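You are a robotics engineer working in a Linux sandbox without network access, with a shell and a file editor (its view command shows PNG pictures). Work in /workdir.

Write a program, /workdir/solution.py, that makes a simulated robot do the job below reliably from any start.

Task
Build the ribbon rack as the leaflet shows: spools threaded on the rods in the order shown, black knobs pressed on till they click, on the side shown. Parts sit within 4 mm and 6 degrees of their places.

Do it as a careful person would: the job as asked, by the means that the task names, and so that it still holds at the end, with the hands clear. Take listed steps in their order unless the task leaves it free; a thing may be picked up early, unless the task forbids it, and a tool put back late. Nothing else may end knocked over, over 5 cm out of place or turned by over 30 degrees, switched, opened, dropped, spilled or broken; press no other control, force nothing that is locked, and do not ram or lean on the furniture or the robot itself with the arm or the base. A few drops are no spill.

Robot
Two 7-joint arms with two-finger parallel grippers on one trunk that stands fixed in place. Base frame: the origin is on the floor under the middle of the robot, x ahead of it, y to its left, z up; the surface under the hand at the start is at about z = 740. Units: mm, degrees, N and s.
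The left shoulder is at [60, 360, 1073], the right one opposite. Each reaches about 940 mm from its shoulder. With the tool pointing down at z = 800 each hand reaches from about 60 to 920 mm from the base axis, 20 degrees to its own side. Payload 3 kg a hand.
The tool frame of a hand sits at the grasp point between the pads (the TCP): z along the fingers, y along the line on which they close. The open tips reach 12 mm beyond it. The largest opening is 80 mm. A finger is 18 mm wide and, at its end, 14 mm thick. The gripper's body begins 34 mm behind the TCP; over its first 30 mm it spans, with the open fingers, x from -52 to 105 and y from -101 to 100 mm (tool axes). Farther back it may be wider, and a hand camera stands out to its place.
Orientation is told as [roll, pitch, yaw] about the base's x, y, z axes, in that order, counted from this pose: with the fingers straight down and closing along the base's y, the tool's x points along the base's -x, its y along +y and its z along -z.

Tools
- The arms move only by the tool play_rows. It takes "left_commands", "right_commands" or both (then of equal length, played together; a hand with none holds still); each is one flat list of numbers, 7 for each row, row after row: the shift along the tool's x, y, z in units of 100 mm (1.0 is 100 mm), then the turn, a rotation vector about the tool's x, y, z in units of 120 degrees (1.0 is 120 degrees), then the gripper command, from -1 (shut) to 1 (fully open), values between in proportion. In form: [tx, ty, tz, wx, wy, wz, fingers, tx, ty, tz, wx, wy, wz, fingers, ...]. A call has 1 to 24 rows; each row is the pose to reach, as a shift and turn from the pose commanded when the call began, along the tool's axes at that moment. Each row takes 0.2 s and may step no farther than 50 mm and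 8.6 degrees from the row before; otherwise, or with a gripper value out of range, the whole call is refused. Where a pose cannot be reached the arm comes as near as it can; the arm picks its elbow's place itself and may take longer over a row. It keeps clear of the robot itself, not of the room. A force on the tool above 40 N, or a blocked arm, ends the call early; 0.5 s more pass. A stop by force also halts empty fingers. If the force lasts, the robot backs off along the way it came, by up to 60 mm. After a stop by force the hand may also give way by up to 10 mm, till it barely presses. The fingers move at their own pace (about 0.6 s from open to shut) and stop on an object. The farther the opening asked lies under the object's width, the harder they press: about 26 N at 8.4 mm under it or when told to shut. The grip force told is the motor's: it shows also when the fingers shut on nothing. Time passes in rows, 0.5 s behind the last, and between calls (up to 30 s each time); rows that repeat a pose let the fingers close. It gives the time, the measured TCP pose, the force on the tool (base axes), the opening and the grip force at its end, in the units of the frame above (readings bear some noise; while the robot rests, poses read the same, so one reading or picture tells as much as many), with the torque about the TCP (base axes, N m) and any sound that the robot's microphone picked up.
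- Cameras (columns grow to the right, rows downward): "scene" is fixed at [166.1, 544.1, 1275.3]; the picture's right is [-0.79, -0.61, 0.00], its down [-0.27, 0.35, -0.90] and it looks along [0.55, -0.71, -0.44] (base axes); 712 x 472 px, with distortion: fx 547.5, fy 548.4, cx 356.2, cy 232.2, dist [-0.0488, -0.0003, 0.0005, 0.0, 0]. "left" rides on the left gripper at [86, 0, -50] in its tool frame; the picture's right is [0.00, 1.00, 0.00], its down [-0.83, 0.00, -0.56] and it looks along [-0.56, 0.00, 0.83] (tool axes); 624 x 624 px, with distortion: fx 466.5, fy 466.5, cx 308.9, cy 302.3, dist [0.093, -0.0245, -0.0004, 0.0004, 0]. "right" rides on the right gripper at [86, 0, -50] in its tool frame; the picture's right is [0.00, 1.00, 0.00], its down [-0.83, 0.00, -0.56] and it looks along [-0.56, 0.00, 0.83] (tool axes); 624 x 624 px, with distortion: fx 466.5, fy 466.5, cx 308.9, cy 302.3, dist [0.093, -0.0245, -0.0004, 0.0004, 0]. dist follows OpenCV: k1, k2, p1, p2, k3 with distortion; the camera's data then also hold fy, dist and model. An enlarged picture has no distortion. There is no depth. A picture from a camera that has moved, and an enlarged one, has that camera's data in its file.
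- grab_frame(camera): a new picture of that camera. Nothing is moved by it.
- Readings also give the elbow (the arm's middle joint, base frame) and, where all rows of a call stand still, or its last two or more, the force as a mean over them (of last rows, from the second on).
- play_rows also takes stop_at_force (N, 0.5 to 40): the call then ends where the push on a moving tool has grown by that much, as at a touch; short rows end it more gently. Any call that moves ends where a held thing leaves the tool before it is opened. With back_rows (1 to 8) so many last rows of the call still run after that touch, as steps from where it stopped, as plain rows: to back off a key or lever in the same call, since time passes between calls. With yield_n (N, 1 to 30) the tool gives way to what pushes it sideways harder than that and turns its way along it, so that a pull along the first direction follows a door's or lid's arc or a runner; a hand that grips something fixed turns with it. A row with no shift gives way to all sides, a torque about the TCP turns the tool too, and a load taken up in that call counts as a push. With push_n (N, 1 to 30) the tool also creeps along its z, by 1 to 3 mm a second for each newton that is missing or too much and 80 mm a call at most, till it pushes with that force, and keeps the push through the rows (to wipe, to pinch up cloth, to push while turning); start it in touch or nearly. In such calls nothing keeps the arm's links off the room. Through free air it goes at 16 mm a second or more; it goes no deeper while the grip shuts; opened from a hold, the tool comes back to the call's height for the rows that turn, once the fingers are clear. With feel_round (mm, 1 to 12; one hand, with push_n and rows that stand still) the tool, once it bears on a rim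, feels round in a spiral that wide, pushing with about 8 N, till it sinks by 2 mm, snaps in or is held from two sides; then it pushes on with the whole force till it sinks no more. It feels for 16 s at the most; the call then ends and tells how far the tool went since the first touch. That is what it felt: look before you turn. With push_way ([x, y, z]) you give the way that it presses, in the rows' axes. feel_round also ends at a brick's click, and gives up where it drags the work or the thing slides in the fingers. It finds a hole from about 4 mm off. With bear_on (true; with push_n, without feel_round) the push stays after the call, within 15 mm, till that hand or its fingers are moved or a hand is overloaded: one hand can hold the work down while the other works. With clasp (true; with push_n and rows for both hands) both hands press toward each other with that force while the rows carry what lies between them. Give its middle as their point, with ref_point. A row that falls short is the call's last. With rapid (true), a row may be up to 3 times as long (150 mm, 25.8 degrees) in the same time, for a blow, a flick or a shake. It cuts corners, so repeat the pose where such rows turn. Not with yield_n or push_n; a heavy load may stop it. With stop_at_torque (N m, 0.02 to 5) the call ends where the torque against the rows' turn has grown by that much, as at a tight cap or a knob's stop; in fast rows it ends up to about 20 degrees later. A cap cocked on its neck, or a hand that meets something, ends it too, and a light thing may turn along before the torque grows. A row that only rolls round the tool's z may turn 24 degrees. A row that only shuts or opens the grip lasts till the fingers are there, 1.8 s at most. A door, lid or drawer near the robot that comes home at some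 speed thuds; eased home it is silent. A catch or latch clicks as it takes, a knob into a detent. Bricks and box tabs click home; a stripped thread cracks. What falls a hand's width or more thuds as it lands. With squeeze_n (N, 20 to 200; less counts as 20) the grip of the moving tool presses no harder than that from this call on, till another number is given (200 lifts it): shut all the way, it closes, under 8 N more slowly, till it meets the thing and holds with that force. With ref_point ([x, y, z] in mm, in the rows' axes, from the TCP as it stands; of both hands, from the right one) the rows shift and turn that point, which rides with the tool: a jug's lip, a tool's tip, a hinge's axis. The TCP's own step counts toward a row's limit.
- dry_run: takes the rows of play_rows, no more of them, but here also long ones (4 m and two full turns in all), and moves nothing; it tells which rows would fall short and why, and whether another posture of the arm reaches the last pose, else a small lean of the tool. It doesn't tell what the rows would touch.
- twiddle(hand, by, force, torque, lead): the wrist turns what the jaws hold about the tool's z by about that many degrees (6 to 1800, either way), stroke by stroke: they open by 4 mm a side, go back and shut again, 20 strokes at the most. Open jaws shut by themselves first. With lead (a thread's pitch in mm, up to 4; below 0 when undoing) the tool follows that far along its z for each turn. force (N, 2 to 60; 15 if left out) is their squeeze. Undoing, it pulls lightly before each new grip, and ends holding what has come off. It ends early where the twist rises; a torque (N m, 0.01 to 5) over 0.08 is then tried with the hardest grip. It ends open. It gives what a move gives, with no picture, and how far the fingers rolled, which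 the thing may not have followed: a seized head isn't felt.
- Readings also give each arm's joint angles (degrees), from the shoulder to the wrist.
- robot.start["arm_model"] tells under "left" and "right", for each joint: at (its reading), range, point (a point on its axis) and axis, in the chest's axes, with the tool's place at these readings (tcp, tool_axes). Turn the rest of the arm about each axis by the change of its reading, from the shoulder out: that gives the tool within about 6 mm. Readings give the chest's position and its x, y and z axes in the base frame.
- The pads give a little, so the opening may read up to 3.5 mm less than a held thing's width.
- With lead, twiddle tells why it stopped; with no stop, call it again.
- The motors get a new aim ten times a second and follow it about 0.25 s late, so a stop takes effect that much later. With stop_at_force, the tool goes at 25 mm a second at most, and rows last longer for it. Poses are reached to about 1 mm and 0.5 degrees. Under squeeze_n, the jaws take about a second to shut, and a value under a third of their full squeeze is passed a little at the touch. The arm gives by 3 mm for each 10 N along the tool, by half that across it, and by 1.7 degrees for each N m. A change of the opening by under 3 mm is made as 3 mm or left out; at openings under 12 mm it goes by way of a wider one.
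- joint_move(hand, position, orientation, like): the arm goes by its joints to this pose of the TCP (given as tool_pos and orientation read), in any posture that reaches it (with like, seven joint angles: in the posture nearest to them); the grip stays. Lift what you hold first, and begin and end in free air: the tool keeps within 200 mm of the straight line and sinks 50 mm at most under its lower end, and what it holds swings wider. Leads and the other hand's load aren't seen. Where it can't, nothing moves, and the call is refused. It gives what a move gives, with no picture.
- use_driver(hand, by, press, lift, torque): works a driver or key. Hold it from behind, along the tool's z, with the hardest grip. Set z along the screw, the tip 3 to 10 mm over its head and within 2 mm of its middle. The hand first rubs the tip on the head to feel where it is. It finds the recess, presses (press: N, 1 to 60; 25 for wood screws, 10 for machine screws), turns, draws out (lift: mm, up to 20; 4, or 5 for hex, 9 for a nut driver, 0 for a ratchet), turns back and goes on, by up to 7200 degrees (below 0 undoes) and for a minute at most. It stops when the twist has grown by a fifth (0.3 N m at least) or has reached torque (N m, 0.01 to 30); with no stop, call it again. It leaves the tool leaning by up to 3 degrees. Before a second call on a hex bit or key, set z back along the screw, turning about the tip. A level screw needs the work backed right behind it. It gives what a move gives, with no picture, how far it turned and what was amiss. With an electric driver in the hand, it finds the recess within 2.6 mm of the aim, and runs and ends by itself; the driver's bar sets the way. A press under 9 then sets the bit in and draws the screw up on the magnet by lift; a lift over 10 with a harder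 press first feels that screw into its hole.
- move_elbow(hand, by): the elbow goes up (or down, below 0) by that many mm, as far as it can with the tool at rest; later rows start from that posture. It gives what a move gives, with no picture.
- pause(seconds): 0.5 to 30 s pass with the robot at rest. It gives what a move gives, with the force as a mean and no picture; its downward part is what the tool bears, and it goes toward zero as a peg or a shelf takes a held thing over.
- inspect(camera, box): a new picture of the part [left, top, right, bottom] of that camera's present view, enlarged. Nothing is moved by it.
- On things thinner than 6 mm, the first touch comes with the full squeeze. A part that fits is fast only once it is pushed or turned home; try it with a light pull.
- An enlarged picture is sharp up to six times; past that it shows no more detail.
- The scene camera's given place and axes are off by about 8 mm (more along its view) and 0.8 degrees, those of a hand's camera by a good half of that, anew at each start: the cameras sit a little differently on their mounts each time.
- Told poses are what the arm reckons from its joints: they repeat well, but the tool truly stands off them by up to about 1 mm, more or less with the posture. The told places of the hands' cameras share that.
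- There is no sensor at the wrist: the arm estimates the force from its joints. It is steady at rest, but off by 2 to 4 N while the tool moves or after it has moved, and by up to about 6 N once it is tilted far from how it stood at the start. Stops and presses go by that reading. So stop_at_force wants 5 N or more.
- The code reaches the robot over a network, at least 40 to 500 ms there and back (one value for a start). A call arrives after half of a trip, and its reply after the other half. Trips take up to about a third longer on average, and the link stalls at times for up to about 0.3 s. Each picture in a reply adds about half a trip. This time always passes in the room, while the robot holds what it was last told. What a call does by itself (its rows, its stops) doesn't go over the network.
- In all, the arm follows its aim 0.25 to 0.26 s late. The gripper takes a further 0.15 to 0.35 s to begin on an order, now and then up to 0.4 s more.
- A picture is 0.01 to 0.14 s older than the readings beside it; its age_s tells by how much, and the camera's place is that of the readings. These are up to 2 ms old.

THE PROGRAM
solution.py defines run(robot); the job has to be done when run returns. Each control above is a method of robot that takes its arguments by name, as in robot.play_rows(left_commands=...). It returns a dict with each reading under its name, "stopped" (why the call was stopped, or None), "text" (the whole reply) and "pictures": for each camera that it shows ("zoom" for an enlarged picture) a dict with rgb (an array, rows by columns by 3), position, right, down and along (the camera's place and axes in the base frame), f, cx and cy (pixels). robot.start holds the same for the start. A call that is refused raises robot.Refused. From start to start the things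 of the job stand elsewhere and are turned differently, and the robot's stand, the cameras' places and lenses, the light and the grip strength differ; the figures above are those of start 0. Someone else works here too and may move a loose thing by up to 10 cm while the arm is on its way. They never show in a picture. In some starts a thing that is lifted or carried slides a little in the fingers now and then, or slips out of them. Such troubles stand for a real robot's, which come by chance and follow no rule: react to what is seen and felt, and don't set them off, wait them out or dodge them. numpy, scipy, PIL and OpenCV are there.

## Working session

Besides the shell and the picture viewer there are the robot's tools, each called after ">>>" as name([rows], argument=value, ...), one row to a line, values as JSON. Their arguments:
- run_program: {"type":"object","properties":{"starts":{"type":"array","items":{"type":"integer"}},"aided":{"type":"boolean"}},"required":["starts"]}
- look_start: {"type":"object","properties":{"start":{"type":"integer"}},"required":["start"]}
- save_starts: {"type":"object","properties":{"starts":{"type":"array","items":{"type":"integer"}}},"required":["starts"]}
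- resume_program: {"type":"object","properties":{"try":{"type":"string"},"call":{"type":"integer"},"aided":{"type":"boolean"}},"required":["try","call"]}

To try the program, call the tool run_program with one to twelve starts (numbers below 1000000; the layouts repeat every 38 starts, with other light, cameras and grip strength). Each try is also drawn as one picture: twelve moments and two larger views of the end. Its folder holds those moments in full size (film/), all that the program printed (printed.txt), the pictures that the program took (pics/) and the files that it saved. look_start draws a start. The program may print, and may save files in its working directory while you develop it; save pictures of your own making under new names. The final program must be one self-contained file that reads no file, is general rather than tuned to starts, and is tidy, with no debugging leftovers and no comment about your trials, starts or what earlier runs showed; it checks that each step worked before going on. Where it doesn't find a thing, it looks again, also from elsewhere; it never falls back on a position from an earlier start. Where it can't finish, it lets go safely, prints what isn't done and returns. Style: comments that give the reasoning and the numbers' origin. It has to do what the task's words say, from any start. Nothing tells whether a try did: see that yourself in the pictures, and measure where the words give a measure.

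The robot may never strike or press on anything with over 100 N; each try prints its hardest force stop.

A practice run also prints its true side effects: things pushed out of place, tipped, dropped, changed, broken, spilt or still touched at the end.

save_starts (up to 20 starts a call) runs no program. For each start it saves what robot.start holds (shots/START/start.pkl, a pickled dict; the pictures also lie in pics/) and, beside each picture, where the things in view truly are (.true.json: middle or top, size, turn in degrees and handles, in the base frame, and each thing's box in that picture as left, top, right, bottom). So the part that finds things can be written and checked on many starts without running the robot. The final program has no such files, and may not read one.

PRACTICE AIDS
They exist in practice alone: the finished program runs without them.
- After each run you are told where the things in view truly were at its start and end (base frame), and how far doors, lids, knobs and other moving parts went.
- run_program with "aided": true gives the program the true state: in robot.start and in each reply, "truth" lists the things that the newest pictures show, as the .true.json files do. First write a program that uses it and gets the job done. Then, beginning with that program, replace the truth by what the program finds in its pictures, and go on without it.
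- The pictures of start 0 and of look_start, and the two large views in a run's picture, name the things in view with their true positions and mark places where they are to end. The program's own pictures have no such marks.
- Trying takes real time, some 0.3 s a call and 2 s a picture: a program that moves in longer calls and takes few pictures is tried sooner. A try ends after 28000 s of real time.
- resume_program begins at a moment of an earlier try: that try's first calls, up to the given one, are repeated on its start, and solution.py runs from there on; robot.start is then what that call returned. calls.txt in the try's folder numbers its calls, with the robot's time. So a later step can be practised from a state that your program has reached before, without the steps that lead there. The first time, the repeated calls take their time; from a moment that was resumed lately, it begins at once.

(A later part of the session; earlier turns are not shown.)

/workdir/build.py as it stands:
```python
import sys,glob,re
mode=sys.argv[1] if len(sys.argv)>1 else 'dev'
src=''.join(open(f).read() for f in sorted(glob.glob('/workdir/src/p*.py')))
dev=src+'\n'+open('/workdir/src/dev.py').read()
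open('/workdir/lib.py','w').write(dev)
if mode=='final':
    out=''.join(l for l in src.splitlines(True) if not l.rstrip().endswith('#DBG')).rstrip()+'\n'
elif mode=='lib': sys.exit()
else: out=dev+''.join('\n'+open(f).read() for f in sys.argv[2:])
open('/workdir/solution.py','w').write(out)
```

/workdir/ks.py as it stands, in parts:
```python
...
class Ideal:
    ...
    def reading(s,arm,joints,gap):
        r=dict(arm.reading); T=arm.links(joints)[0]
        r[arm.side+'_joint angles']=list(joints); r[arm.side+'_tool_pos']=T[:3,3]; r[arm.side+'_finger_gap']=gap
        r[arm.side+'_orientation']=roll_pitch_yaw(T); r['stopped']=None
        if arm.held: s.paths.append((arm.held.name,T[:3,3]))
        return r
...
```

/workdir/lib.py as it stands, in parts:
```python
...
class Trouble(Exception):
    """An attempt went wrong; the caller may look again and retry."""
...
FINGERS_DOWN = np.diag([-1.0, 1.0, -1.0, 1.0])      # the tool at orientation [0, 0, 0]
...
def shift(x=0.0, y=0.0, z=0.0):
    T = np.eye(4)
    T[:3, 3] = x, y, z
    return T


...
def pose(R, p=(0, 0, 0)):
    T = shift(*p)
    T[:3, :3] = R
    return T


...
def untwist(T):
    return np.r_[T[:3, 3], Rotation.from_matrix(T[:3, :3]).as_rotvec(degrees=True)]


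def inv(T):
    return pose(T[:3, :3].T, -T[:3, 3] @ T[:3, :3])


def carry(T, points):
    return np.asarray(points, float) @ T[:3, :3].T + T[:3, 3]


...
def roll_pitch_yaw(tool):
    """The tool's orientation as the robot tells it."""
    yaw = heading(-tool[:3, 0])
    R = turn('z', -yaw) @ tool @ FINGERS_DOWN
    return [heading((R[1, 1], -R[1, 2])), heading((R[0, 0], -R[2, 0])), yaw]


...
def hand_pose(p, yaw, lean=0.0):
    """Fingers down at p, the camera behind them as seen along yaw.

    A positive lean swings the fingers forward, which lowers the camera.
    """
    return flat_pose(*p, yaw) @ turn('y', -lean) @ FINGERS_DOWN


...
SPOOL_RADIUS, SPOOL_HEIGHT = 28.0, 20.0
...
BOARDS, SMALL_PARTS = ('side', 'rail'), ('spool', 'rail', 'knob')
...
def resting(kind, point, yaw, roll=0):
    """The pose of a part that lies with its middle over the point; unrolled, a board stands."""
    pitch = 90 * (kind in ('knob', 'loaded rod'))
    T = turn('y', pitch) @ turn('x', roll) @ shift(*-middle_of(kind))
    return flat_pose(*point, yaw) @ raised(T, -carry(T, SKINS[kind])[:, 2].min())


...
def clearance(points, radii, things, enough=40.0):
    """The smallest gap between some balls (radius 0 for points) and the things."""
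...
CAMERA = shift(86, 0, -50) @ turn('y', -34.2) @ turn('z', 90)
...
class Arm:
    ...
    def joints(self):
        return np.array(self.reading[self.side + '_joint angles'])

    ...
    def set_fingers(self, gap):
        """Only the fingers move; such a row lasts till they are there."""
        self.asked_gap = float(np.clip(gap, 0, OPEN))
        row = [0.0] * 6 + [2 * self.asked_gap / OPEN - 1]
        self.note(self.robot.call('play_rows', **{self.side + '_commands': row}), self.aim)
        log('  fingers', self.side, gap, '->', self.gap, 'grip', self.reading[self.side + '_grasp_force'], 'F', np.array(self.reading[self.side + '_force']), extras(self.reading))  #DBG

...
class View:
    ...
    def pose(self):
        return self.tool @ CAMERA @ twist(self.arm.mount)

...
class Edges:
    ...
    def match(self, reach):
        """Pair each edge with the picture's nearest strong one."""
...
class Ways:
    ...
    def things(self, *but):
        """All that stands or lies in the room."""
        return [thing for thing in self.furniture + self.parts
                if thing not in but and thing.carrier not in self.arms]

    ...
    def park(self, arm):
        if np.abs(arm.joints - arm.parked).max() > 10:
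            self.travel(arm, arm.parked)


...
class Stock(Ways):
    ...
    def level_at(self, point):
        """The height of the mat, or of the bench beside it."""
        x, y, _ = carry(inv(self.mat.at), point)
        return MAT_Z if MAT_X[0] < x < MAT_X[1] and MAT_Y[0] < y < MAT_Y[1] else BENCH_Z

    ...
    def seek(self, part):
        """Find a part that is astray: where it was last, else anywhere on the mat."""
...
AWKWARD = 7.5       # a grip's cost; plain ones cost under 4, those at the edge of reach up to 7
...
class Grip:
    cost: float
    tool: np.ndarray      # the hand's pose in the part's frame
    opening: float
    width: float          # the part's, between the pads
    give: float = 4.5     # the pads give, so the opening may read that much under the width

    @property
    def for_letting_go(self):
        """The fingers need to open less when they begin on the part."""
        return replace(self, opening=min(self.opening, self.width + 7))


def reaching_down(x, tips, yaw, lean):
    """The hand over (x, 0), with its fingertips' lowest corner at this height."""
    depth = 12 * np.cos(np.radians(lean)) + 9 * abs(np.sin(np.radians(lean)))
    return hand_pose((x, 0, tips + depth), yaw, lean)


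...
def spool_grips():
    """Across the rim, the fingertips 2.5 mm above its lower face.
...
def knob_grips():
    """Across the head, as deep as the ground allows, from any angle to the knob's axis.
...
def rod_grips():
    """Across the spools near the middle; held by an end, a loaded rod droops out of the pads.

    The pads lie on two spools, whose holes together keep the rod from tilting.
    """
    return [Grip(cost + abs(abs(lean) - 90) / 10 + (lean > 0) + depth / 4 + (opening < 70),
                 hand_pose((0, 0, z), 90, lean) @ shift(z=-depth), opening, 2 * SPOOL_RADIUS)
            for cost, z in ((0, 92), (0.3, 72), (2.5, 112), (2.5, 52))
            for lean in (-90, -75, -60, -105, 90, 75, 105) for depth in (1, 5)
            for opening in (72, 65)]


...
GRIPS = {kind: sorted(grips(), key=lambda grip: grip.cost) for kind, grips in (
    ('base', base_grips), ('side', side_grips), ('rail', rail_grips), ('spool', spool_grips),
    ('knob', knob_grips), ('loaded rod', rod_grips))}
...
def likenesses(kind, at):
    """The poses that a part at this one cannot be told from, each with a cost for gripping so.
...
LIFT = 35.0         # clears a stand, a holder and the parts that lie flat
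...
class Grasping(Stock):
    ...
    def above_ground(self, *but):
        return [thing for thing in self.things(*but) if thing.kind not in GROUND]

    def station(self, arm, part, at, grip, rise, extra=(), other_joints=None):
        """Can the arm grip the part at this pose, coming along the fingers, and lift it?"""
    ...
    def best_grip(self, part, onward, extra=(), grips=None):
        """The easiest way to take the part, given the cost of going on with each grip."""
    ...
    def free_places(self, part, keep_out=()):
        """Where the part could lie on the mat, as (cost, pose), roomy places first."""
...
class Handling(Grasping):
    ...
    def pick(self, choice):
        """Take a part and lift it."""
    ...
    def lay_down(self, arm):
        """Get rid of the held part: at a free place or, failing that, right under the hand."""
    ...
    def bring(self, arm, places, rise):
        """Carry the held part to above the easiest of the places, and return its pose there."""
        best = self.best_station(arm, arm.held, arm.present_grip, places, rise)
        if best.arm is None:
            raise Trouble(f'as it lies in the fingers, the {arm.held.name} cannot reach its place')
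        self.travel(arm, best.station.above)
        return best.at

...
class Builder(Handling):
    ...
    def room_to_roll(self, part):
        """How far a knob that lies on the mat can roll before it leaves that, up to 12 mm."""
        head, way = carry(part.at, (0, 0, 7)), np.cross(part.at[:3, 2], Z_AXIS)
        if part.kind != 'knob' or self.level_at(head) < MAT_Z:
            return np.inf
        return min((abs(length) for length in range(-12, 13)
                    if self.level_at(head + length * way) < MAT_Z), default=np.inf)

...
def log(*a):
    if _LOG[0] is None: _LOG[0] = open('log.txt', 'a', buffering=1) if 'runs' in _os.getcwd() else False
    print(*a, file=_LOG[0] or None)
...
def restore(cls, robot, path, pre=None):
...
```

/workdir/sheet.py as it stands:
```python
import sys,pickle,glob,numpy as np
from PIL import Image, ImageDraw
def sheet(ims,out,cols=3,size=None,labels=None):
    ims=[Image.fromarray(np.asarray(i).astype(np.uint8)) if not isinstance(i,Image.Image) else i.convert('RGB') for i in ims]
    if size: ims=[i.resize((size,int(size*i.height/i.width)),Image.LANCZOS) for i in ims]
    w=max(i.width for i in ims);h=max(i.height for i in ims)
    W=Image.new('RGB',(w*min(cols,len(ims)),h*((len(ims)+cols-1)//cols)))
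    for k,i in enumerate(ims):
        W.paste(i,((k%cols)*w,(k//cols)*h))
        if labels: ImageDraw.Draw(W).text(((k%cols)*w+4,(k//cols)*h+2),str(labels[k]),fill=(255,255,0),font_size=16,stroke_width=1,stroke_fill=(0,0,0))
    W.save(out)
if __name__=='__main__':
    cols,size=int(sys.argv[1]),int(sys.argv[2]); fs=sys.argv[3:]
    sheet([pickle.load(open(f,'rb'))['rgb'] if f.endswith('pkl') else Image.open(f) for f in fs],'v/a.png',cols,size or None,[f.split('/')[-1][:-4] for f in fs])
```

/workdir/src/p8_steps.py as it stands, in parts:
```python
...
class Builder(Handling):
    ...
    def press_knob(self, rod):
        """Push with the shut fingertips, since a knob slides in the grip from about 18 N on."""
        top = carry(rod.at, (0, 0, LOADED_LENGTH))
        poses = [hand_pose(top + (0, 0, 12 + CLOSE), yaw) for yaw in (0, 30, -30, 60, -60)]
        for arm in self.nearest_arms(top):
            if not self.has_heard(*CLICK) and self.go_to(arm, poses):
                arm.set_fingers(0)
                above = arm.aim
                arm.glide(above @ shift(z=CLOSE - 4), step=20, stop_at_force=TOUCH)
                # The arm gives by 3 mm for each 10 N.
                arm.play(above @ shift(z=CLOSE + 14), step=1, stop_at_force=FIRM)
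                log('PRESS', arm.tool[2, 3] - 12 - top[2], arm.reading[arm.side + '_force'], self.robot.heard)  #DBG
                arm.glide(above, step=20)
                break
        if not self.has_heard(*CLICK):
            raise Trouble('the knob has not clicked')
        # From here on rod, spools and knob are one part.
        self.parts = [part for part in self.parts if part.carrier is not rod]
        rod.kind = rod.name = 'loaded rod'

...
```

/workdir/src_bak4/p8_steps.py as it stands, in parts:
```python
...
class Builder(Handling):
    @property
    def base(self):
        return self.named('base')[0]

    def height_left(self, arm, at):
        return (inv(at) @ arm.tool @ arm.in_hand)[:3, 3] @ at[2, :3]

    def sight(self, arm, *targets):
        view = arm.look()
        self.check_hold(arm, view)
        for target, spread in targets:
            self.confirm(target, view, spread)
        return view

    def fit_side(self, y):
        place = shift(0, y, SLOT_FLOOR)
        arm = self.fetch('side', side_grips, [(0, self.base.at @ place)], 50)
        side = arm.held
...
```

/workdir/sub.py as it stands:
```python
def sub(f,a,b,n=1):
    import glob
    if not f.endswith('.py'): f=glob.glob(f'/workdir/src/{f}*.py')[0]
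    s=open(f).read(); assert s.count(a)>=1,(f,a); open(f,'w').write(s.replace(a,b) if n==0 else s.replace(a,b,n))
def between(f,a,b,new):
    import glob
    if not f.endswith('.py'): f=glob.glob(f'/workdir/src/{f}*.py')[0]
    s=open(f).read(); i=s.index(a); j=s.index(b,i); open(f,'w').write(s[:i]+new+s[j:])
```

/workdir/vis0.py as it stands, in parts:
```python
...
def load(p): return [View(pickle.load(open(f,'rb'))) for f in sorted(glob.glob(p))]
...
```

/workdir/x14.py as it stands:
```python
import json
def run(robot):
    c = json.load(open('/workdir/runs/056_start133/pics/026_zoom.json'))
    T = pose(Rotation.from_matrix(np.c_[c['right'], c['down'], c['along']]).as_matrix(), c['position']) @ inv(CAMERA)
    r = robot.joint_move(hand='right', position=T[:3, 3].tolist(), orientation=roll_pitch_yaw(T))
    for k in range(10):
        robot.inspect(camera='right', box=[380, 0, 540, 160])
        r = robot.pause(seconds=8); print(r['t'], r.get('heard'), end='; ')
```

>>> resume_program(try="056_start133", call=27, aided=true)

```text
start 133: the program ran to its end; ended at 132 s after 21 calls; force stops 0; side effects: none; picture: runs/060_start133/film.png
truly, at the start (base frame, mm): ribbon rack base middle [770.0, 60.0, 758.0], turned -90.0 degrees; notched rack side middle [795.0, 198.0, 811.0], turned -90.0 degrees; cross rail middle [800.0, 250.0, 759.0], turned -2.0 degrees; ribbon rod middle [615.0, 170.0, 822.0], turned -90.0 degrees; small red ribbon spool middle [762.0, -198.0, 759.0], turned -90.0 degrees; small orange ribbon spool middle [586.0, 301.0, 759.0], turned 26.0 degrees; small yellow ribbon spool middle [646.0, -161.0, 759.0], turned 10.0 degrees; small green ribbon spool middle [543.0, 212.0, 756.0], turned 98.0 degrees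; small teal ribbon spool middle [856.0, -198.0, 759.0], turned -90.0 degrees; notched rack side middle [795.0, -78.0, 811.0], turned -90.0 degrees; cross rail middle [800.0, -130.0, 759.0], turned 2.0 degrees; ribbon rod middle [615.0, -50.0, 822.0], turned -90.0 degrees; small blue ribbon spool middle [821.0, 312.0, 759.0], turned -61.0 degrees; small purple ribbon spool middle [647.0, -263.0, 759.0], turned 111.0 degrees; small pink ribbon spool middle [720.0, 400.0, 759.0], turned -90.0 degrees; small white ribbon spool middle [861.0, -286.0, 759.0], turned -177.0 degrees
truly, at the end (base frame, mm): ribbon rack base middle [770.0, 60.0, 758.0], turned -90.0 degrees; notched rack side middle [795.0, 198.0, 811.0], turned -90.0 degrees; cross rail middle [800.0, 250.0, 759.0], turned -2.0 degrees; ribbon rod middle [615.0, 170.0, 822.0], turned -90.0 degrees; small red ribbon spool middle [762.0, -198.0, 759.0], turned -90.0 degrees; small orange ribbon spool middle [586.0, 301.0, 759.0], turned 26.0 degrees; small yellow ribbon spool middle [646.0, -161.0, 759.0], turned 10.0 degrees; small green ribbon spool middle [543.0, 212.0, 756.0], turned 98.0 degrees; small teal ribbon spool middle [856.0, -198.0, 759.0], turned -90.0 degrees; notched rack side middle [795.0, -78.0, 811.0], turned -90.0 degrees; cross rail middle [800.0, -130.0, 759.0], turned 2.0 degrees; ribbon rod middle [615.0, -50.0, 822.0], turned -90.0 degrees; small blue ribbon spool middle [821.0, 312.0, 759.0], turned -61.0 degrees; small purple ribbon spool middle [647.0, -263.0, 759.0], turned 111.0 degrees; small pink ribbon spool middle [720.0, 400.0, 759.0], turned -90.0 degrees; small white ribbon spool middle [861.0, -286.0, 759.0], turned -177.0 degrees
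50.2 None; 59.3 None; 68.3 None; 77.4 None; 86.4 None; 95.5 None; 104.5 None; 113.6 None; 122.6 None; 131.6 None;
```

```bash
cd /workdir && python sheet.py 5 240 $(ls runs/060_start133/pics/*zoom.png | tail -10)
```

```text
(no output)
```

View /workdir/v/a.png

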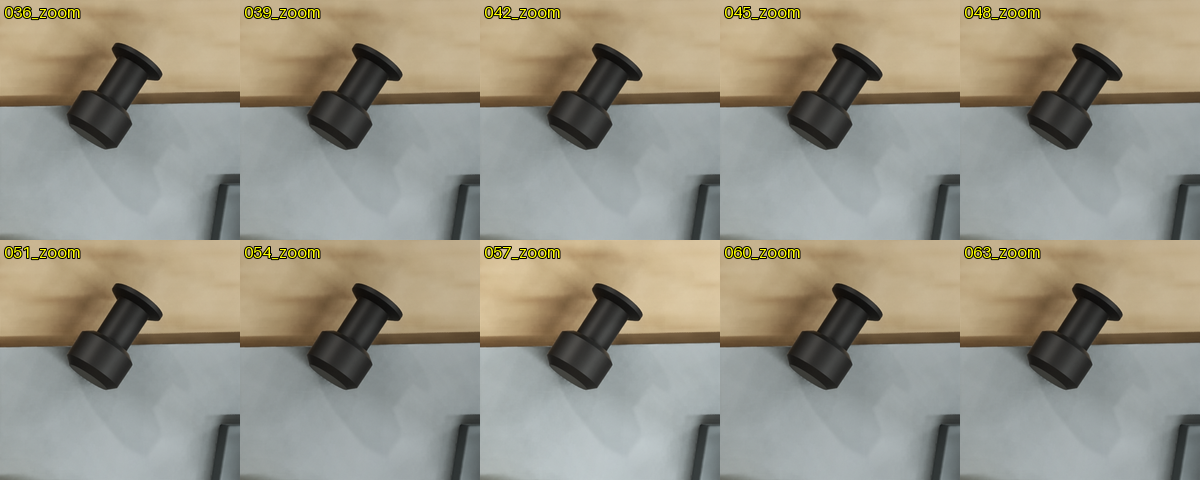

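```bash
cd /workdir && sed -i 's/range(10)/range(1)/; s/seconds=8/seconds=1/' x14.py && python build.py dev x14.py && for n in 042 045 050 058 064; do cat runs/056_start133/pics/${n}_zoom.json; echo; done
```

```text
{"position": [539.7, -10.4, 877.6], "right": [-0.9616, -0.0886, -0.2597], "down": [-0.2269, 0.789, 0.571], "along": [0.1543, 0.608, -0.7788], "f": 482.6, "cx": 309.2, "cy": 302.5, "age_s": 0.021}
{"position": [547.4, -4.1, 853.5], "right": [-0.9591, -0.1086, -0.2615], "down": [-0.239, 0.8056, 0.5421], "along": [0.1517, 0.5824, -0.7987], "f": 482.6, "cx": 309.2, "cy": 302.5, "age_s": 0.047}
{"position": [557.7, -2.8, 849.5], "right": [-0.959, -0.1084, -0.2617], "down": [-0.239, 0.8056, 0.5422], "along": [0.152, 0.5825, -0.7985], "f": 482.6, "cx": 309.2, "cy": 302.5, "age_s": 0.033}
{"position": [527.7, 398.6, 851.2], "right": [0.0056, 1.0, 0.0004], "down": [0.8219, -0.0048, 0.5696], "along": [0.5696, -0.0027, -0.8219], "f": 482.6, "cx": 309.2, "cy": 302.5, "age_s": 0.032}
{"position": [526.4, 398.8, 889.3], "right": [0.0067, 1.0, -0.0066], "down": [0.8188, -0.0017, 0.5741], "along": [0.5741, -0.0092, -0.8188], "f": 482.6, "cx": 309.2, "cy": 302.5, "age_s": 0.046}
```

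>>> resume_program(try="056_start133", call=40, aided=true)

```text
start 133: the program ran to its end; ended at 97 s after 3 calls; force stops 0; side effects: ribbon knob is still touched; picture: runs/061_start133/film.png
truly, at the start (base frame, mm): ribbon rack base middle [770.0, 60.0, 758.0], turned -90.0 degrees; notched rack side middle [795.0, 198.0, 811.0], turned -90.0 degrees; cross rail middle [800.0, 250.0, 759.0], turned -2.0 degrees; ribbon rod middle [615.0, 170.0, 822.0], turned -90.0 degrees; small red ribbon spool middle [762.0, -198.0, 759.0], turned -90.0 degrees; small orange ribbon spool middle [586.0, 301.0, 759.0], turned 26.0 degrees; small yellow ribbon spool middle [646.0, -161.0, 759.0], turned 10.0 degrees; small green ribbon spool middle [543.0, 212.0, 756.0], turned 98.0 degrees; small teal ribbon spool middle [856.0, -198.0, 759.0], turned -90.0 degrees; notched rack side middle [795.0, -78.0, 811.0], turned -90.0 degrees; cross rail middle [800.0, -130.0, 759.0], turned 2.0 degrees; ribbon rod middle [615.0, -50.0, 822.0], turned -90.0 degrees; small blue ribbon spool middle [821.0, 312.0, 759.0], turned -61.0 degrees; small purple ribbon spool middle [647.0, -263.0, 759.0], turned 111.0 degrees; small pink ribbon spool middle [720.0, 400.0, 759.0], turned -90.0 degrees; small white ribbon spool middle [861.0, -286.0, 759.0], turned -177.0 degrees
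truly, at the end (base frame, mm): ribbon rack base middle [770.0, 60.0, 758.0], turned -90.0 degrees; notched rack side middle [795.0, 198.0, 811.0], turned -90.0 degrees; cross rail middle [800.0, 250.0, 759.0], turned -2.0 degrees; ribbon rod middle [615.0, 170.0, 822.0], turned -90.0 degrees; small red ribbon spool middle [762.0, -198.0, 759.0], turned -90.0 degrees; small orange ribbon spool middle [586.0, 301.0, 759.0], turned 26.0 degrees; small yellow ribbon spool middle [646.0, -161.0, 759.0], turned 10.0 degrees; small green ribbon spool middle [543.0, 212.0, 756.0], turned 98.0 degrees; small teal ribbon spool middle [856.0, -198.0, 759.0], turned -90.0 degrees; notched rack side middle [795.0, -78.0, 811.0], turned -90.0 degrees; cross rail middle [800.0, -130.0, 759.0], turned 2.0 degrees; ribbon rod middle [615.0, -50.0, 822.0], turned -90.0 degrees; small blue ribbon spool middle [821.0, 312.0, 759.0], turned -61.0 degrees; small purple ribbon spool middle [647.0, -263.0, 759.0], turned 111.0 degrees; small pink ribbon spool middle [720.0, 400.0, 759.0], turned -90.0 degrees; small white ribbon spool middle [861.0, -286.0, 759.0], turned -177.0 degrees
97.0 None;
```

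```bash
cd /workdir && python sheet.py 2 400 $(ls runs/061_start133/pics/*zoom.png | tail -2)
```

```text
(no output)
```

View /workdir/v/a.png

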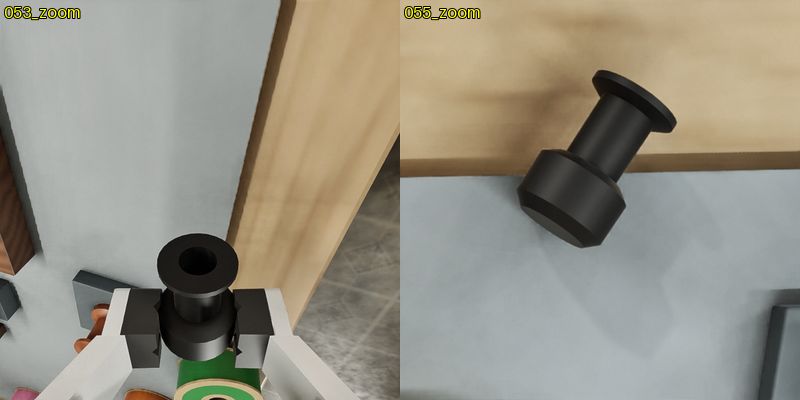

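```bash
cd /workdir && cat > x14.py <<'E'
import json
def run(robot):
    c = json.load(open('/workdir/runs/056_start133/pics/026_zoom.json'))
    T = pose(Rotation.from_matrix(np.c_[c['right'], c['down'], c['along']]).as_matrix(), c['position']) @ inv(CAMERA)
    r = robot.joint_move(hand='right', position=T[:3, 3].tolist(), orientation=roll_pitch_yaw(T))
    def look(): robot.inspect(camera='right', box=[380, 0, 540, 160])
    look()
    R = Rotation.from_euler('xyz', r['left_orientation'], degrees=True).as_matrix() @ FINGERS_DOWN[:3, :3]
    def down(d, g=-1, **k):
        r = robot.play_rows(left_commands=(list(R.T @ [0, 0, -d / 100]) + [0, 0, 0, g]) * 2, **k)
        print(r['t'], r['left_tool_pos'], r['left_force'], r['left_finger_gap'], r.get('heard'), r['stopped']); look()
    down(28); down(5); down(2); down(1.5); down(1.5); down(0, -0.22); down(-30, -0.22)
    r = robot.pause(seconds=4); look()
E
python build.py dev x14.py
```

```text
(no output)
```

>>> resume_program(try="056_start133", call=46, aided=true)

```text
start 133: the program ran to its end; ended at 123 s after 18 calls; force stops 0; side effects: none; picture: runs/062_start133/film.png
truly, at the start (base frame, mm): ribbon rack base middle [770.0, 60.0, 758.0], turned -90.0 degrees; notched rack side middle [795.0, 198.0, 811.0], turned -90.0 degrees; cross rail middle [800.0, 250.0, 759.0], turned -2.0 degrees; ribbon rod middle [615.0, 170.0, 822.0], turned -90.0 degrees; small red ribbon spool middle [762.0, -198.0, 759.0], turned -90.0 degrees; small orange ribbon spool middle [586.0, 301.0, 759.0], turned 26.0 degrees; small yellow ribbon spool middle [646.0, -161.0, 759.0], turned 10.0 degrees; small green ribbon spool middle [543.0, 212.0, 756.0], turned 98.0 degrees; small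 teal ribbon spool middle [856.0, -198.0, 759.0], turned -90.0 degrees; notched rack side middle [795.0, -78.0, 811.0], turned -90.0 degrees; cross rail middle [800.0, -130.0, 759.0], turned 2.0 degrees; ribbon rod middle [615.0, -50.0, 822.0], turned -90.0 degrees; small blue ribbon spool middle [821.0, 312.0, 759.0], turned -61.0 degrees; small purple ribbon spool middle [647.0, -263.0, 759.0], turned 111.0 degrees; small pink ribbon spool middle [720.0, 400.0, 759.0], turned -90.0 degrees; small white ribbon spool middle [861.0, -286.0, 759.0], turned -177.0 degrees
truly, at the end (base frame, mm): ribbon rack base middle [770.0, 60.0, 758.0], turned -90.0 degrees; notched rack side middle [795.0, 198.0, 811.0], turned -90.0 degrees; cross rail middle [800.0, 250.0, 759.0], turned -2.0 degrees; ribbon rod middle [615.0, 170.0, 822.0], turned -90.0 degrees; small red ribbon spool middle [762.0, -198.0, 759.0], turned -90.0 degrees; small orange ribbon spool middle [586.0, 301.0, 759.0], turned 26.0 degrees; small yellow ribbon spool middle [646.0, -161.0, 759.0], turned 10.0 degrees; small green ribbon spool middle [543.0, 212.0, 756.0], turned 98.0 degrees; small teal ribbon spool middle [856.0, -198.0, 759.0], turned -90.0 degrees; notched rack side middle [795.0, -78.0, 811.0], turned -90.0 degrees; cross rail middle [800.0, -130.0, 759.0], turned 2.0 degrees; ribbon rod middle [615.0, -50.0, 822.0], turned -90.0 degrees; small blue ribbon spool middle [821.0, 312.0, 759.0], turned -61.0 degrees; small purple ribbon spool middle [647.0, -263.0, 759.0], turned 111.0 degrees; small pink ribbon spool middle [720.0, 400.0, 759.0], turned -90.0 degrees; small white ribbon spool middle [861.0, -286.0, 759.0], turned -177.0 degrees
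107.8 [613.2, 398.0, 774.7] [-0.4, 0.0, 0.2] 22.6 None None
109.3 [613.1, 398.2, 769.9] [0.1, 0.2, -0.7] 22.6 None None
110.7 [613.3, 397.9, 767.7] [-0.4, 0.2, -0.8] 22.6 None None
112.1 [613.4, 397.8, 767.3] [-1.0, 0.2, 1.9] 22.6 None None
113.6 [613.5, 397.8, 767.3] [-2.4, 0.1, 6.7] 22.6 None None
115.7 [613.4, 397.8, 767.3] [-0.4, 0.1, -0.4] 31.6 None None
117.1 [614.1, 397.5, 794.9] [-0.2, -0.5, 0.2] 31.6 None None
```

```bash
cd /workdir && python sheet.py 5 240 $(ls runs/062_start133/pics/*zoom.png | tail -9)
```

```text
(no output)
```

View /workdir/v/a.png

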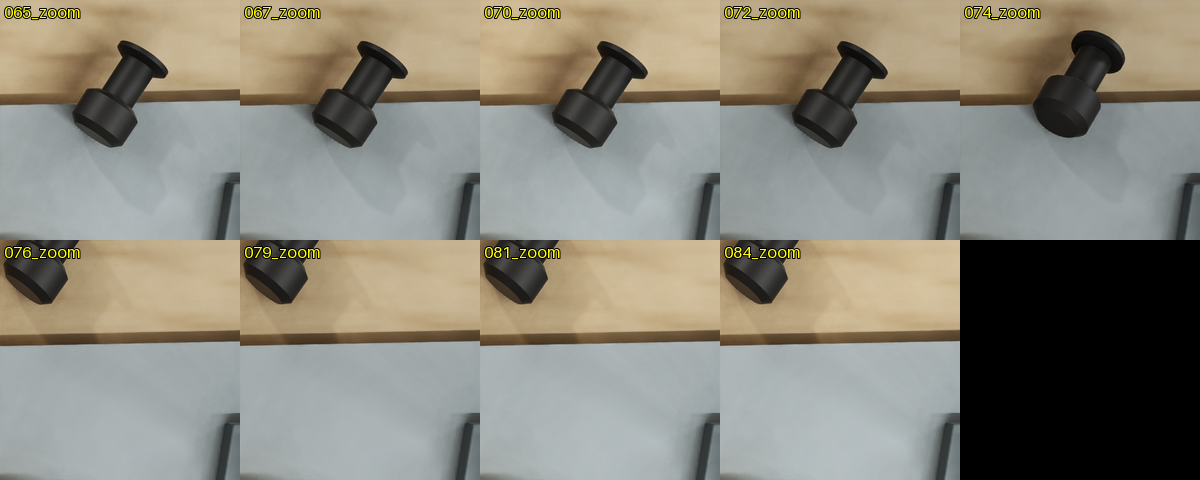

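```bash
cd /workdir && nproc
python3 - <<'E'
from sub import sub
# limited closing on a loaded rod
sub('p7', '''    give: float = 4.5     # the pads give, so the opening may read that much under the width
''', '''    give: float = 4.5     # the pads give, so the opening may read that much under the width
    shut: float = 0.0     # the opening that is asked for holding
''')
sub('p7', '''    The pads lie on two spools, whose holes together keep the rod from tilting.
    """''', '''    The pads lie on two spools, whose holes together keep the rod from tilting.  The fingers are
    asked just under the spools' width, so they cannot wedge into the stack if that slides.
    """''')
sub('p7', '''                 hand_pose((0, 0, z), 90, lean) @ shift(z=-depth), opening, 2 * SPOOL_RADIUS)
            for cost, z in ((0, 92)''', '''                 hand_pose((0, 0, z), 90, lean) @ shift(z=-depth), opening, 2 * SPOOL_RADIUS,
                 shut=2 * SPOOL_RADIUS - 3)
            for cost, z in ((0, 92)''')
sub('p7', '''        arm.set_fingers(0)
        if not -grip.give < arm.gap - grip.width < 1.5:''', '''        arm.set_fingers(grip.shut)
        if not (arm.squeezes and -grip.give < arm.gap - grip.width < 1.5):''')
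sub('p3', '''    @property
    def has_dropped(self):
        """The fingers shut further when what they held has gone."""
        return self.held is not None and self.gap < self.held_gap - 5
''', '''    @property
    def squeezes(self):
        """The fingers press with about 20 N at least, unless they are at the opening asked."""
        return self.reading[self.side + '_grasp_force'] > 6

    @property
    def has_dropped(self):
        """The fingers shut further, or go slack, when what they held has gone."""
        return self.held is not None and (self.gap < self.held_gap - 5 or not self.squeezes)
''')
sub('p7', '''            raise Trouble(f'as it lies in the fingers, the {arm.held.name} cannot reach its place')
''', '''            raise Trouble(f'as it lies in the fingers, the {arm.held.name} cannot reach its place')
        self.park(arm.partner)
''')
E
grep -h "fingers .* 0 ->" runs/05[015]*/log.txt | awk '{print $7}' | sort -n | head -3; grep -hE "fingers .* 0 ->" runs/05[015]*/log.txt | wc -l; python3 - <<'E'
import pickle,glob
m=[]
for f in glob.glob('/workdir/runs/055*/v*.pkl')[::3]:
    try: c=pickle.load(open(f,'rb'))
    except Exception as e: print(e); break
    if c['held']: m.append(c['reading'].get(c['side']+'_grasp_force'))
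print(len(m), sorted(x for x in m if x is not None)[:5], sum(x is None for x in m))
E
grep -n "arm.held\b" src/p8_steps.py | head -20; ls runs/050_start16/state*
```

```text
2
18.4
18.8
18.9
759
184 [] 184
57:        return arm.held.at[2, 3] - at[2, 3]
155:            if arm.held:
180:        side = arm.held
235:        rail, place = arm.held, inv(base.at) @ self.bring(arm, [(0, base.at @ place)], 35)
275:            log('ONTO', arm.held.name, np.round(offset, 1), round(left, 1))  #DBG
279:        raise Trouble(f'the {arm.held.name} does not go on the rod')
298:        spool = arm.held
308:        knob, place = arm.held, inv(rod.at) @ self.bring(arm, places, 35)
runs/050_start16/state_0.pkl
runs/050_start16/state_1.pkl
runs/050_start16/state_10.pkl
runs/050_start16/state_11.pkl
runs/050_start16/state_12.pkl
runs/050_start16/state_13.pkl
runs/050_start16/state_14.pkl
runs/050_start16/state_15.pkl
runs/050_start16/state_16.pkl
runs/050_start16/state_17.pkl
runs/050_start16/state_18.pkl
runs/050_start16/state_19.pkl
runs/050_start16/state_2.pkl
runs/050_start16/state_20.pkl
runs/050_start16/state_21.pkl
runs/050_start16/state_22.pkl
runs/050_start16/state_23.pkl
runs/050_start16/state_24.pkl
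runs/050_start16/state_25.pkl
runs/050_start16/state_26.pkl
runs/050_start16/state_27.pkl
runs/050_start16/state_3.pkl
runs/050_start16/state_4.pkl
runs/050_start16/state_5.pkl
runs/050_start16/state_6.pkl
runs/050_start16/state_7.pkl
runs/050_start16/state_8.pkl
runs/050_start16/state_9.pkl
```

```bash
cd /workdir && python build.py lib && cat > t10.py <<'E'
import sys, time, pickle; from lib import *
import lib
lib.log = lambda *a: None
state, kind, sign, step = sys.argv[1], sys.argv[2], int(sys.argv[3]), int(sys.argv[4])
w = restore(Builder, None, f'runs/{state}.pkl')
for a in w.arms: a.reading[a.side + '_joint angles'] = a.parked.tolist()
part = [p for p in w.parts if p.kind == kind and not p.carrier][0]
w.parts = [p for p in w.parts if p is part or p.carrier or p.kind not in SMALL_PARTS]
def free():
    for grip in GRIPS[kind]:
        for _, at in likenesses(kind, part.at):
            if any(w.station(a, part, at, grip, LIFT) for a in w.arms): return grip.cost
rng = np.random.default_rng(0); stuck = []
print('mat', w.mat.at[:2, 3].round(), 'ys', sign * 0, '..', sign * 380)
for x in range(120, -240, -step):
    row = ''
    for y in range(0, 385, step):
        p = carry(w.mat.at, (x, sign * y, 0)); p[2] = w.level_at(p)
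        part.at = resting(kind, p, rng.uniform(0, 360))
        if clearance(part.skin, 0, w.above_ground(part)) < 0.5: row += ' '; continue
        c = free(); row += 'X' if c is None else '.' if c < 2 else 'o' if c < AWKWARD else 'a'
        if c is None: stuck.append(part.at)
    print(f'{x:5d} {row}', flush=True)
pickle.dump(stuck, open(f'v/stuck_{state.replace("/", "_")}_{kind}_{sign}.pkl', 'wb'))
E
(timeout 560 python t10.py 050_start16/state_18 spool -1 14 > v/m1.txt 2>&1 &) ; timeout 560 python t10.py 050_start19/state_18 spool 1 14 > v/m2.txt 2>&1; sleep 5; paste v/m1.txt v/m2.txt | expand -t 40
```

```text
mat [742. -37.] ys 0 .. -380            mat [796.  60.] ys 0 .. 380
  120 XXXXXXXX     XXXXXXXXXXXXXXX        120 XXXXXXXX     XXXXXXXXXXXXXXX
  106 XXXXXXX       XXXXXXXXXXXXXX        106 XXXXXXX       XXXXXXXXXXXXXX
   92 XXXXXXX       XXXXXXXXXXXXXX         92 XXXXXXX       XaaaaaaaaaaXXX
   78               XooooooooooooX         78               XooooooooooooX
   64               X...........oX         64               X.............
   50               a...........X          50               X.............
   36               o...........X          36               a............a
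   22               o............          22               o............o
    8               ............o           8               ..............
   -6               ............           -6               ..............
  -20               ............          -20               ..............
  -34               ............          -34               ..............
  -48               ............          -48               ............. 
  -62               ............          -62               ............. 
                                          -76               ............. 
                                          -90               ..............
                                         -104               ..............
                                         -118              ...............
                                         -132            .................
                                         -146             ................
                                         -160             ................
                                         -174             ................
                                         -188 ...oo       ................
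                                         -202 .....       ................
                                         -216 .....       ................
                                         -230 ......     .................
```

```bash
cd /workdir && python3 - <<'E'
import glob,re,numpy as np
n=0
for f in sorted(glob.glob('runs/0[2-5]*/log.txt')):
    L=open(f).read().split('\n'); pos={}
    for i,l in enumerate(L):
        m=re.match(r'\s+found (\w+) \[(.*?)\]',l)
        if m:
            p=np.array(m[2].split(),float)
            near=any('not where it was' in x for x in L[max(0,i-3):i+6]) or any('not where it was' in x for x in L[max(0,i-60):i])
            if near and m[1] in pos: 
                prev=min(pos[m[1]],key=lambda q:np.linalg.norm(q-p))
                print(f.split('/')[1], m[1], prev[:2].round(), '->', p[:2].round(), round(np.linalg.norm(p-prev)))
            pos.setdefault(m[1],[]).append(p)
E
grep -c "not where it was" runs/05[015]*/log.txt | grep -v ":0"
```

```text
020_start2 rail [ 732. -216.] -> [ 711. -210.] 22
021_start2 rail [ 729. -214.] -> [ 712. -210.] 17
024_start5 knob [630. -53.] -> [644. -50.] 15
025_start21 blue [ 58. 257.] -> [ 59. 313.] 57
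025_start3 rail [  39. -201.] -> [ -22. -210.] 61
040_start1 rail [23. -2.] -> [22. -4.] 2
040_start10 rail [  6. 188.] -> [  7. 188.] 1
040_start10 rail [   4. -191.] -> [   4. -191.] 1
040_start11 knob [-203. -308.] -> [-175. -305.] 28
040_start12 rail [   4. -190.] -> [   4. -191.] 0
040_start12 rail [   4. -190.] -> [   4. -189.] 1
040_start2 yellow [-161. -231.] -> [ -88. -226.] 73
040_start5 rail [   3. -190.] -> [   4. -190.] 0
040_start9 orange [-119.  233.] -> [-191.  172.] 94
041_start17 red [ -35. -258.] -> [   6. -189.] 80
041_start4 pink [-140.  330.] -> [-122.  246.] 86
050_start19 yellow [-150. -221.] -> [-177. -174.] 54
050_start20 blue [ 59. 258.] -> [ 43. 198.] 62
050_start22 blue [ 62. 259.] -> [ 50. 194.] 65
050_start23 black [ 20. 339.] -> [ 56. 254.] 92
050_start26 white [  19. -341.] -> [  70. -329.] 52
051_start0 white [  19. -340.] -> [  -2. -319.] 30
051_start32 rail [  5. 188.] -> [-54. 185.] 58
051_start37 yellow [-155. -320.] -> [ -90. -325.] 65
runs/050_start19/log.txt:1
runs/050_start20/log.txt:1
runs/050_start22/log.txt:1
runs/050_start23/log.txt:1
runs/050_start26/log.txt:1
runs/051_start0/log.txt:1
runs/051_start32/log.txt:1
runs/051_start34/log.txt:2
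runs/051_start37/log.txt:1
```

```bash
cd /workdir && python3 - <<'E'
from sub import sub, between
between('p7', 'def spool_grips():', 'def knob_grips():', '''def spool_grips():
    """Across the rim, the fingertips 2.5 mm above its lower face.

    The steep leans turn a spool that has landed on its edge flat again.  Higher up, or 5 mm
    short of its middle, the pads still hold, which helps under the ledge.  The highest grip
    passes over a stand, and only serves to get a spool away from there.
    """
    return [Grip(cost + abs(lean) / 25 + 3 * (abs(lean) > 30) + (opening < 70),
                 shift(y=np.copysign(short, -lean)) @ reaching_down(0, tips - 10, 90, lean),
                 opening, 2 * SPOOL_RADIUS)
            for lean in (0, 12, 22, -15, -30, -45, -60, -75) for opening in (74, 65)
            for cost, tips, short in ((0, 2.5, 0), (2.5, 2.5, 5), (2, 8, 0), (4.5, 8, 5),
                                      (AWKWARD, 14.2, 0))
            if cost < AWKWARD or abs(lean) <= 30]


''')
sub('p8', '''    def clear_working_place(self):
        """Move away what lies where the base is to go, or could not be taken beside the rack.

        First come knobs on the mat's very edge, which the least jolt sends off the bench.
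        """
        for part in list(self.astray):
            self.seek(part)
''', '''    def save_knobs(self):
        """If both knobs lie on the edge, take up both, since setting one down jolts the mat."""
        knobs = [part for part in self.things() if self.room_to_roll(part) < np.inf]
        for knob in knobs if len(knobs) == 2 else ():
            placing = self.placing(knob, self.free_places(knob)[:10], LIFT)
            choice = self.best_grip(knob, lambda arm, grip: np.inf if arm.held
                                    else placing(arm, grip))
            if choice.arm:
                self.pick(choice)

    def clear_working_place(self):
        """Move away what lies where the base is to go, or could not be taken beside the rack.

        First come knobs on the mat's very edge, which the least jolt sends off the bench.
        """
        for part in list(self.astray):
            self.seek(part)
        self.save_knobs()
        self.empty_hands()
''')
sub('p8', '''        for arm in self.arms:
            if arm.held:
                self.lay_down(arm)
        way = shift(''', '''        self.empty_hands()
        way = shift(''')
sub('p7', '''        for arm in self.arms:
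            if arm.held and arm.held not in parts:
                self.lay_down(arm)
        if not any''', '''        self.empty_hands(*parts)
        if not any''')
sub('p7', '''        for arm in self.arms:
            if arm.held and lay_down:
                self.lay_down(arm)
''', '''        if lay_down:
            self.empty_hands()
''')
sub('p7', '''    def hold_at(self, arm, at, **options):''', '''    def empty_hands(self, *but):
        for arm in self.arms:
            if arm.held and arm.held not in but:
                self.lay_down(arm)

    def hold_at(self, arm, at, **options):''')
E
sed -n '/def spool_grips/,/def knob_grips/p' src/p7_handling.py | tail -8; python build.py lib; cat > t11.py <<'E'
import sys, time, pickle; from lib import *
import lib
lib.log = lambda *a: None
for state, sign in (('050_start16/state_18', -1), ('050_start19/state_18', 1), ('050_start19/state_18', -1)):
    w = restore(Builder, None, f'runs/{state}.pkl')
    for a in w.arms: a.reading[a.side + '_joint angles'] = a.parked.tolist()
    part = [p for p in w.parts if p.kind == 'spool' and not p.carrier][0]
    w.parts = [p for p in w.parts if p is part or p.carrier or p.kind not in SMALL_PARTS]
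    for x, y in ((50, 187), (64, 184), (72, 190), (78, 184), (40, 184)):
        part.at = resting('spool', carry(w.mat.at, (x, sign * y, 0)), 0); t0 = time.time()
        c = w.best_grip(part, lambda a, g: 0)
        print(state, x, sign * y, round(c.cost, 1), c.arm and (c.arm.side, untwist(c.grip.tool).round(), (c.at @ c.grip.tool)[:3, 1:3].T.round(2).tolist()), round(time.time() - t0), flush=True)
E
timeout 570 python t11.py
```

```text
                 opening, 2 * SPOOL_RADIUS)
            for lean in (0, 12, 22, -15, -30, -45, -60, -75) for opening in (74, 65)
            for cost, tips, short in ((0, 2.5, 0), (2.5, 2.5, 5), (2, 8, 0), (4.5, 8, 5),
                                      (AWKWARD, 14.2, 0))
            if cost < AWKWARD or abs(lean) <= 30]


def knob_grips():
050_start16/state_18 50 -187 10.2 ('right', array([   0.,    0.,   18., -121.,  121.,   13.]), [[-0.26, 0.97, 0.0], [0.2, 0.05, -0.98]]) 4
050_start16/state_18 64 -184 inf None 4
050_start16/state_18 72 -190 inf None 4
050_start16/state_18 78 -184 inf None 4
050_start16/state_18 40 -184 10.9 ('right', array([   0.,    0.,   19., -115.,  115.,   22.]), [[-0.5, 0.87, 0.0], [0.32, 0.19, -0.93]]) 5
050_start19/state_18 50 187 10.2 ('left', array([   0.,    0.,   18., -121.,  121.,   13.]), [[0.0, 1.0, 0.0], [0.21, -0.0, -0.98]]) 4
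050_start19/state_18 64 184 inf None 4
050_start19/state_18 72 190 inf None 4
050_start19/state_18 78 184 inf None 3
050_start19/state_18 40 184 10.7 ('left', array([   0.,    0.,   19., -115.,  115.,   22.]), [[0.5, 0.87, 0.0], [0.32, -0.19, -0.93]]) 4
050_start19/state_18 50 -187 10.3 ('right', array([   0.,    0.,   18., -121.,  121.,   13.]), [[-0.26, 0.97, 0.0], [0.2, 0.05, -0.98]]) 4
050_start19/state_18 64 -184 inf None 3
050_start19/state_18 72 -190 inf None 3
050_start19/state_18 78 -184 inf None 3
050_start19/state_18 40 -184 10.7 ('right', array([   0.,    0.,   19., -115.,  115.,   22.]), [[-0.5, 0.87, 0.0], [0.32, 0.19, -0.93]]) 4
```

```bash
cd /workdir && ls && wc -l src/* && cat build.py && ls runs | tail -8
```

```text
__pycache__
base.py
build.py
c1.py
c2.py
c3.py
cal6_0.npy
cal6_1.npy
crops.py
dims.py
e1.py
e2.py
e3.py
f1.py
f2.py
f3.py
final_A.py
g1.py
h1.py
h2.py
h3.py
h4.py
k1.py
kin.py
ks.py
lay.py
lg.sh
lib.py
m1.py
m2.py
off.py
pics
plot.py
q1.py
q2.py
q3.py
q4.py
q5.py
q6.py
q7.py
room.py
runs
sheet.py
shots
show.py
solution.py
src
src_bak10
src_bak4
src_bak5
src_bak6
src_bak7
src_bak8
src_bak9
st.py
start0
sub.py
t1.py
t10.py
t11.py
t2.py
t3.py
t4.py
t5.py
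t6.py
t7.py
t8.py
t9.py
tab.py
v
vis0.py
vs.py
why.py
x1.py
x10.py
x11.py
x12.py
x13.py
x14.py
x2.py
x3.py
x30.py
x31.py
x4.py
x5.py
x6.py
x7.py
x8.py
x9.py
    85 src/dev.py
   187 src/p1_geometry.py
   175 src/p2_kit.py
   302 src/p3_arm.py
   442 src/p4_vision.py
   188 src/p5_ways.py
   408 src/p6_stock.py
   637 src/p7_handling.py
   451 src/p8_steps.py
  2875 total
import sys,glob,re
mode=sys.argv[1] if len(sys.argv)>1 else 'dev'
src=''.join(open(f).read() for f in sorted(glob.glob('/workdir/src/p*.py')))
dev=src+'\n'+open('/workdir/src/dev.py').read()
open('/workdir/lib.py','w').write(dev)
if mode=='final':
    out=''.join(l for l in src.splitlines(True) if not l.rstrip().endswith('#DBG')).rstrip()+'\n'
elif mode=='lib': sys.exit()
else: out=dev+''.join('\n'+open(f).read() for f in sys.argv[2:])
open('/workdir/solution.py','w').write(out)
056_start137
056_start138
057_start129
058_start129
059_start133
060_start133
061_start133
062_start133
```

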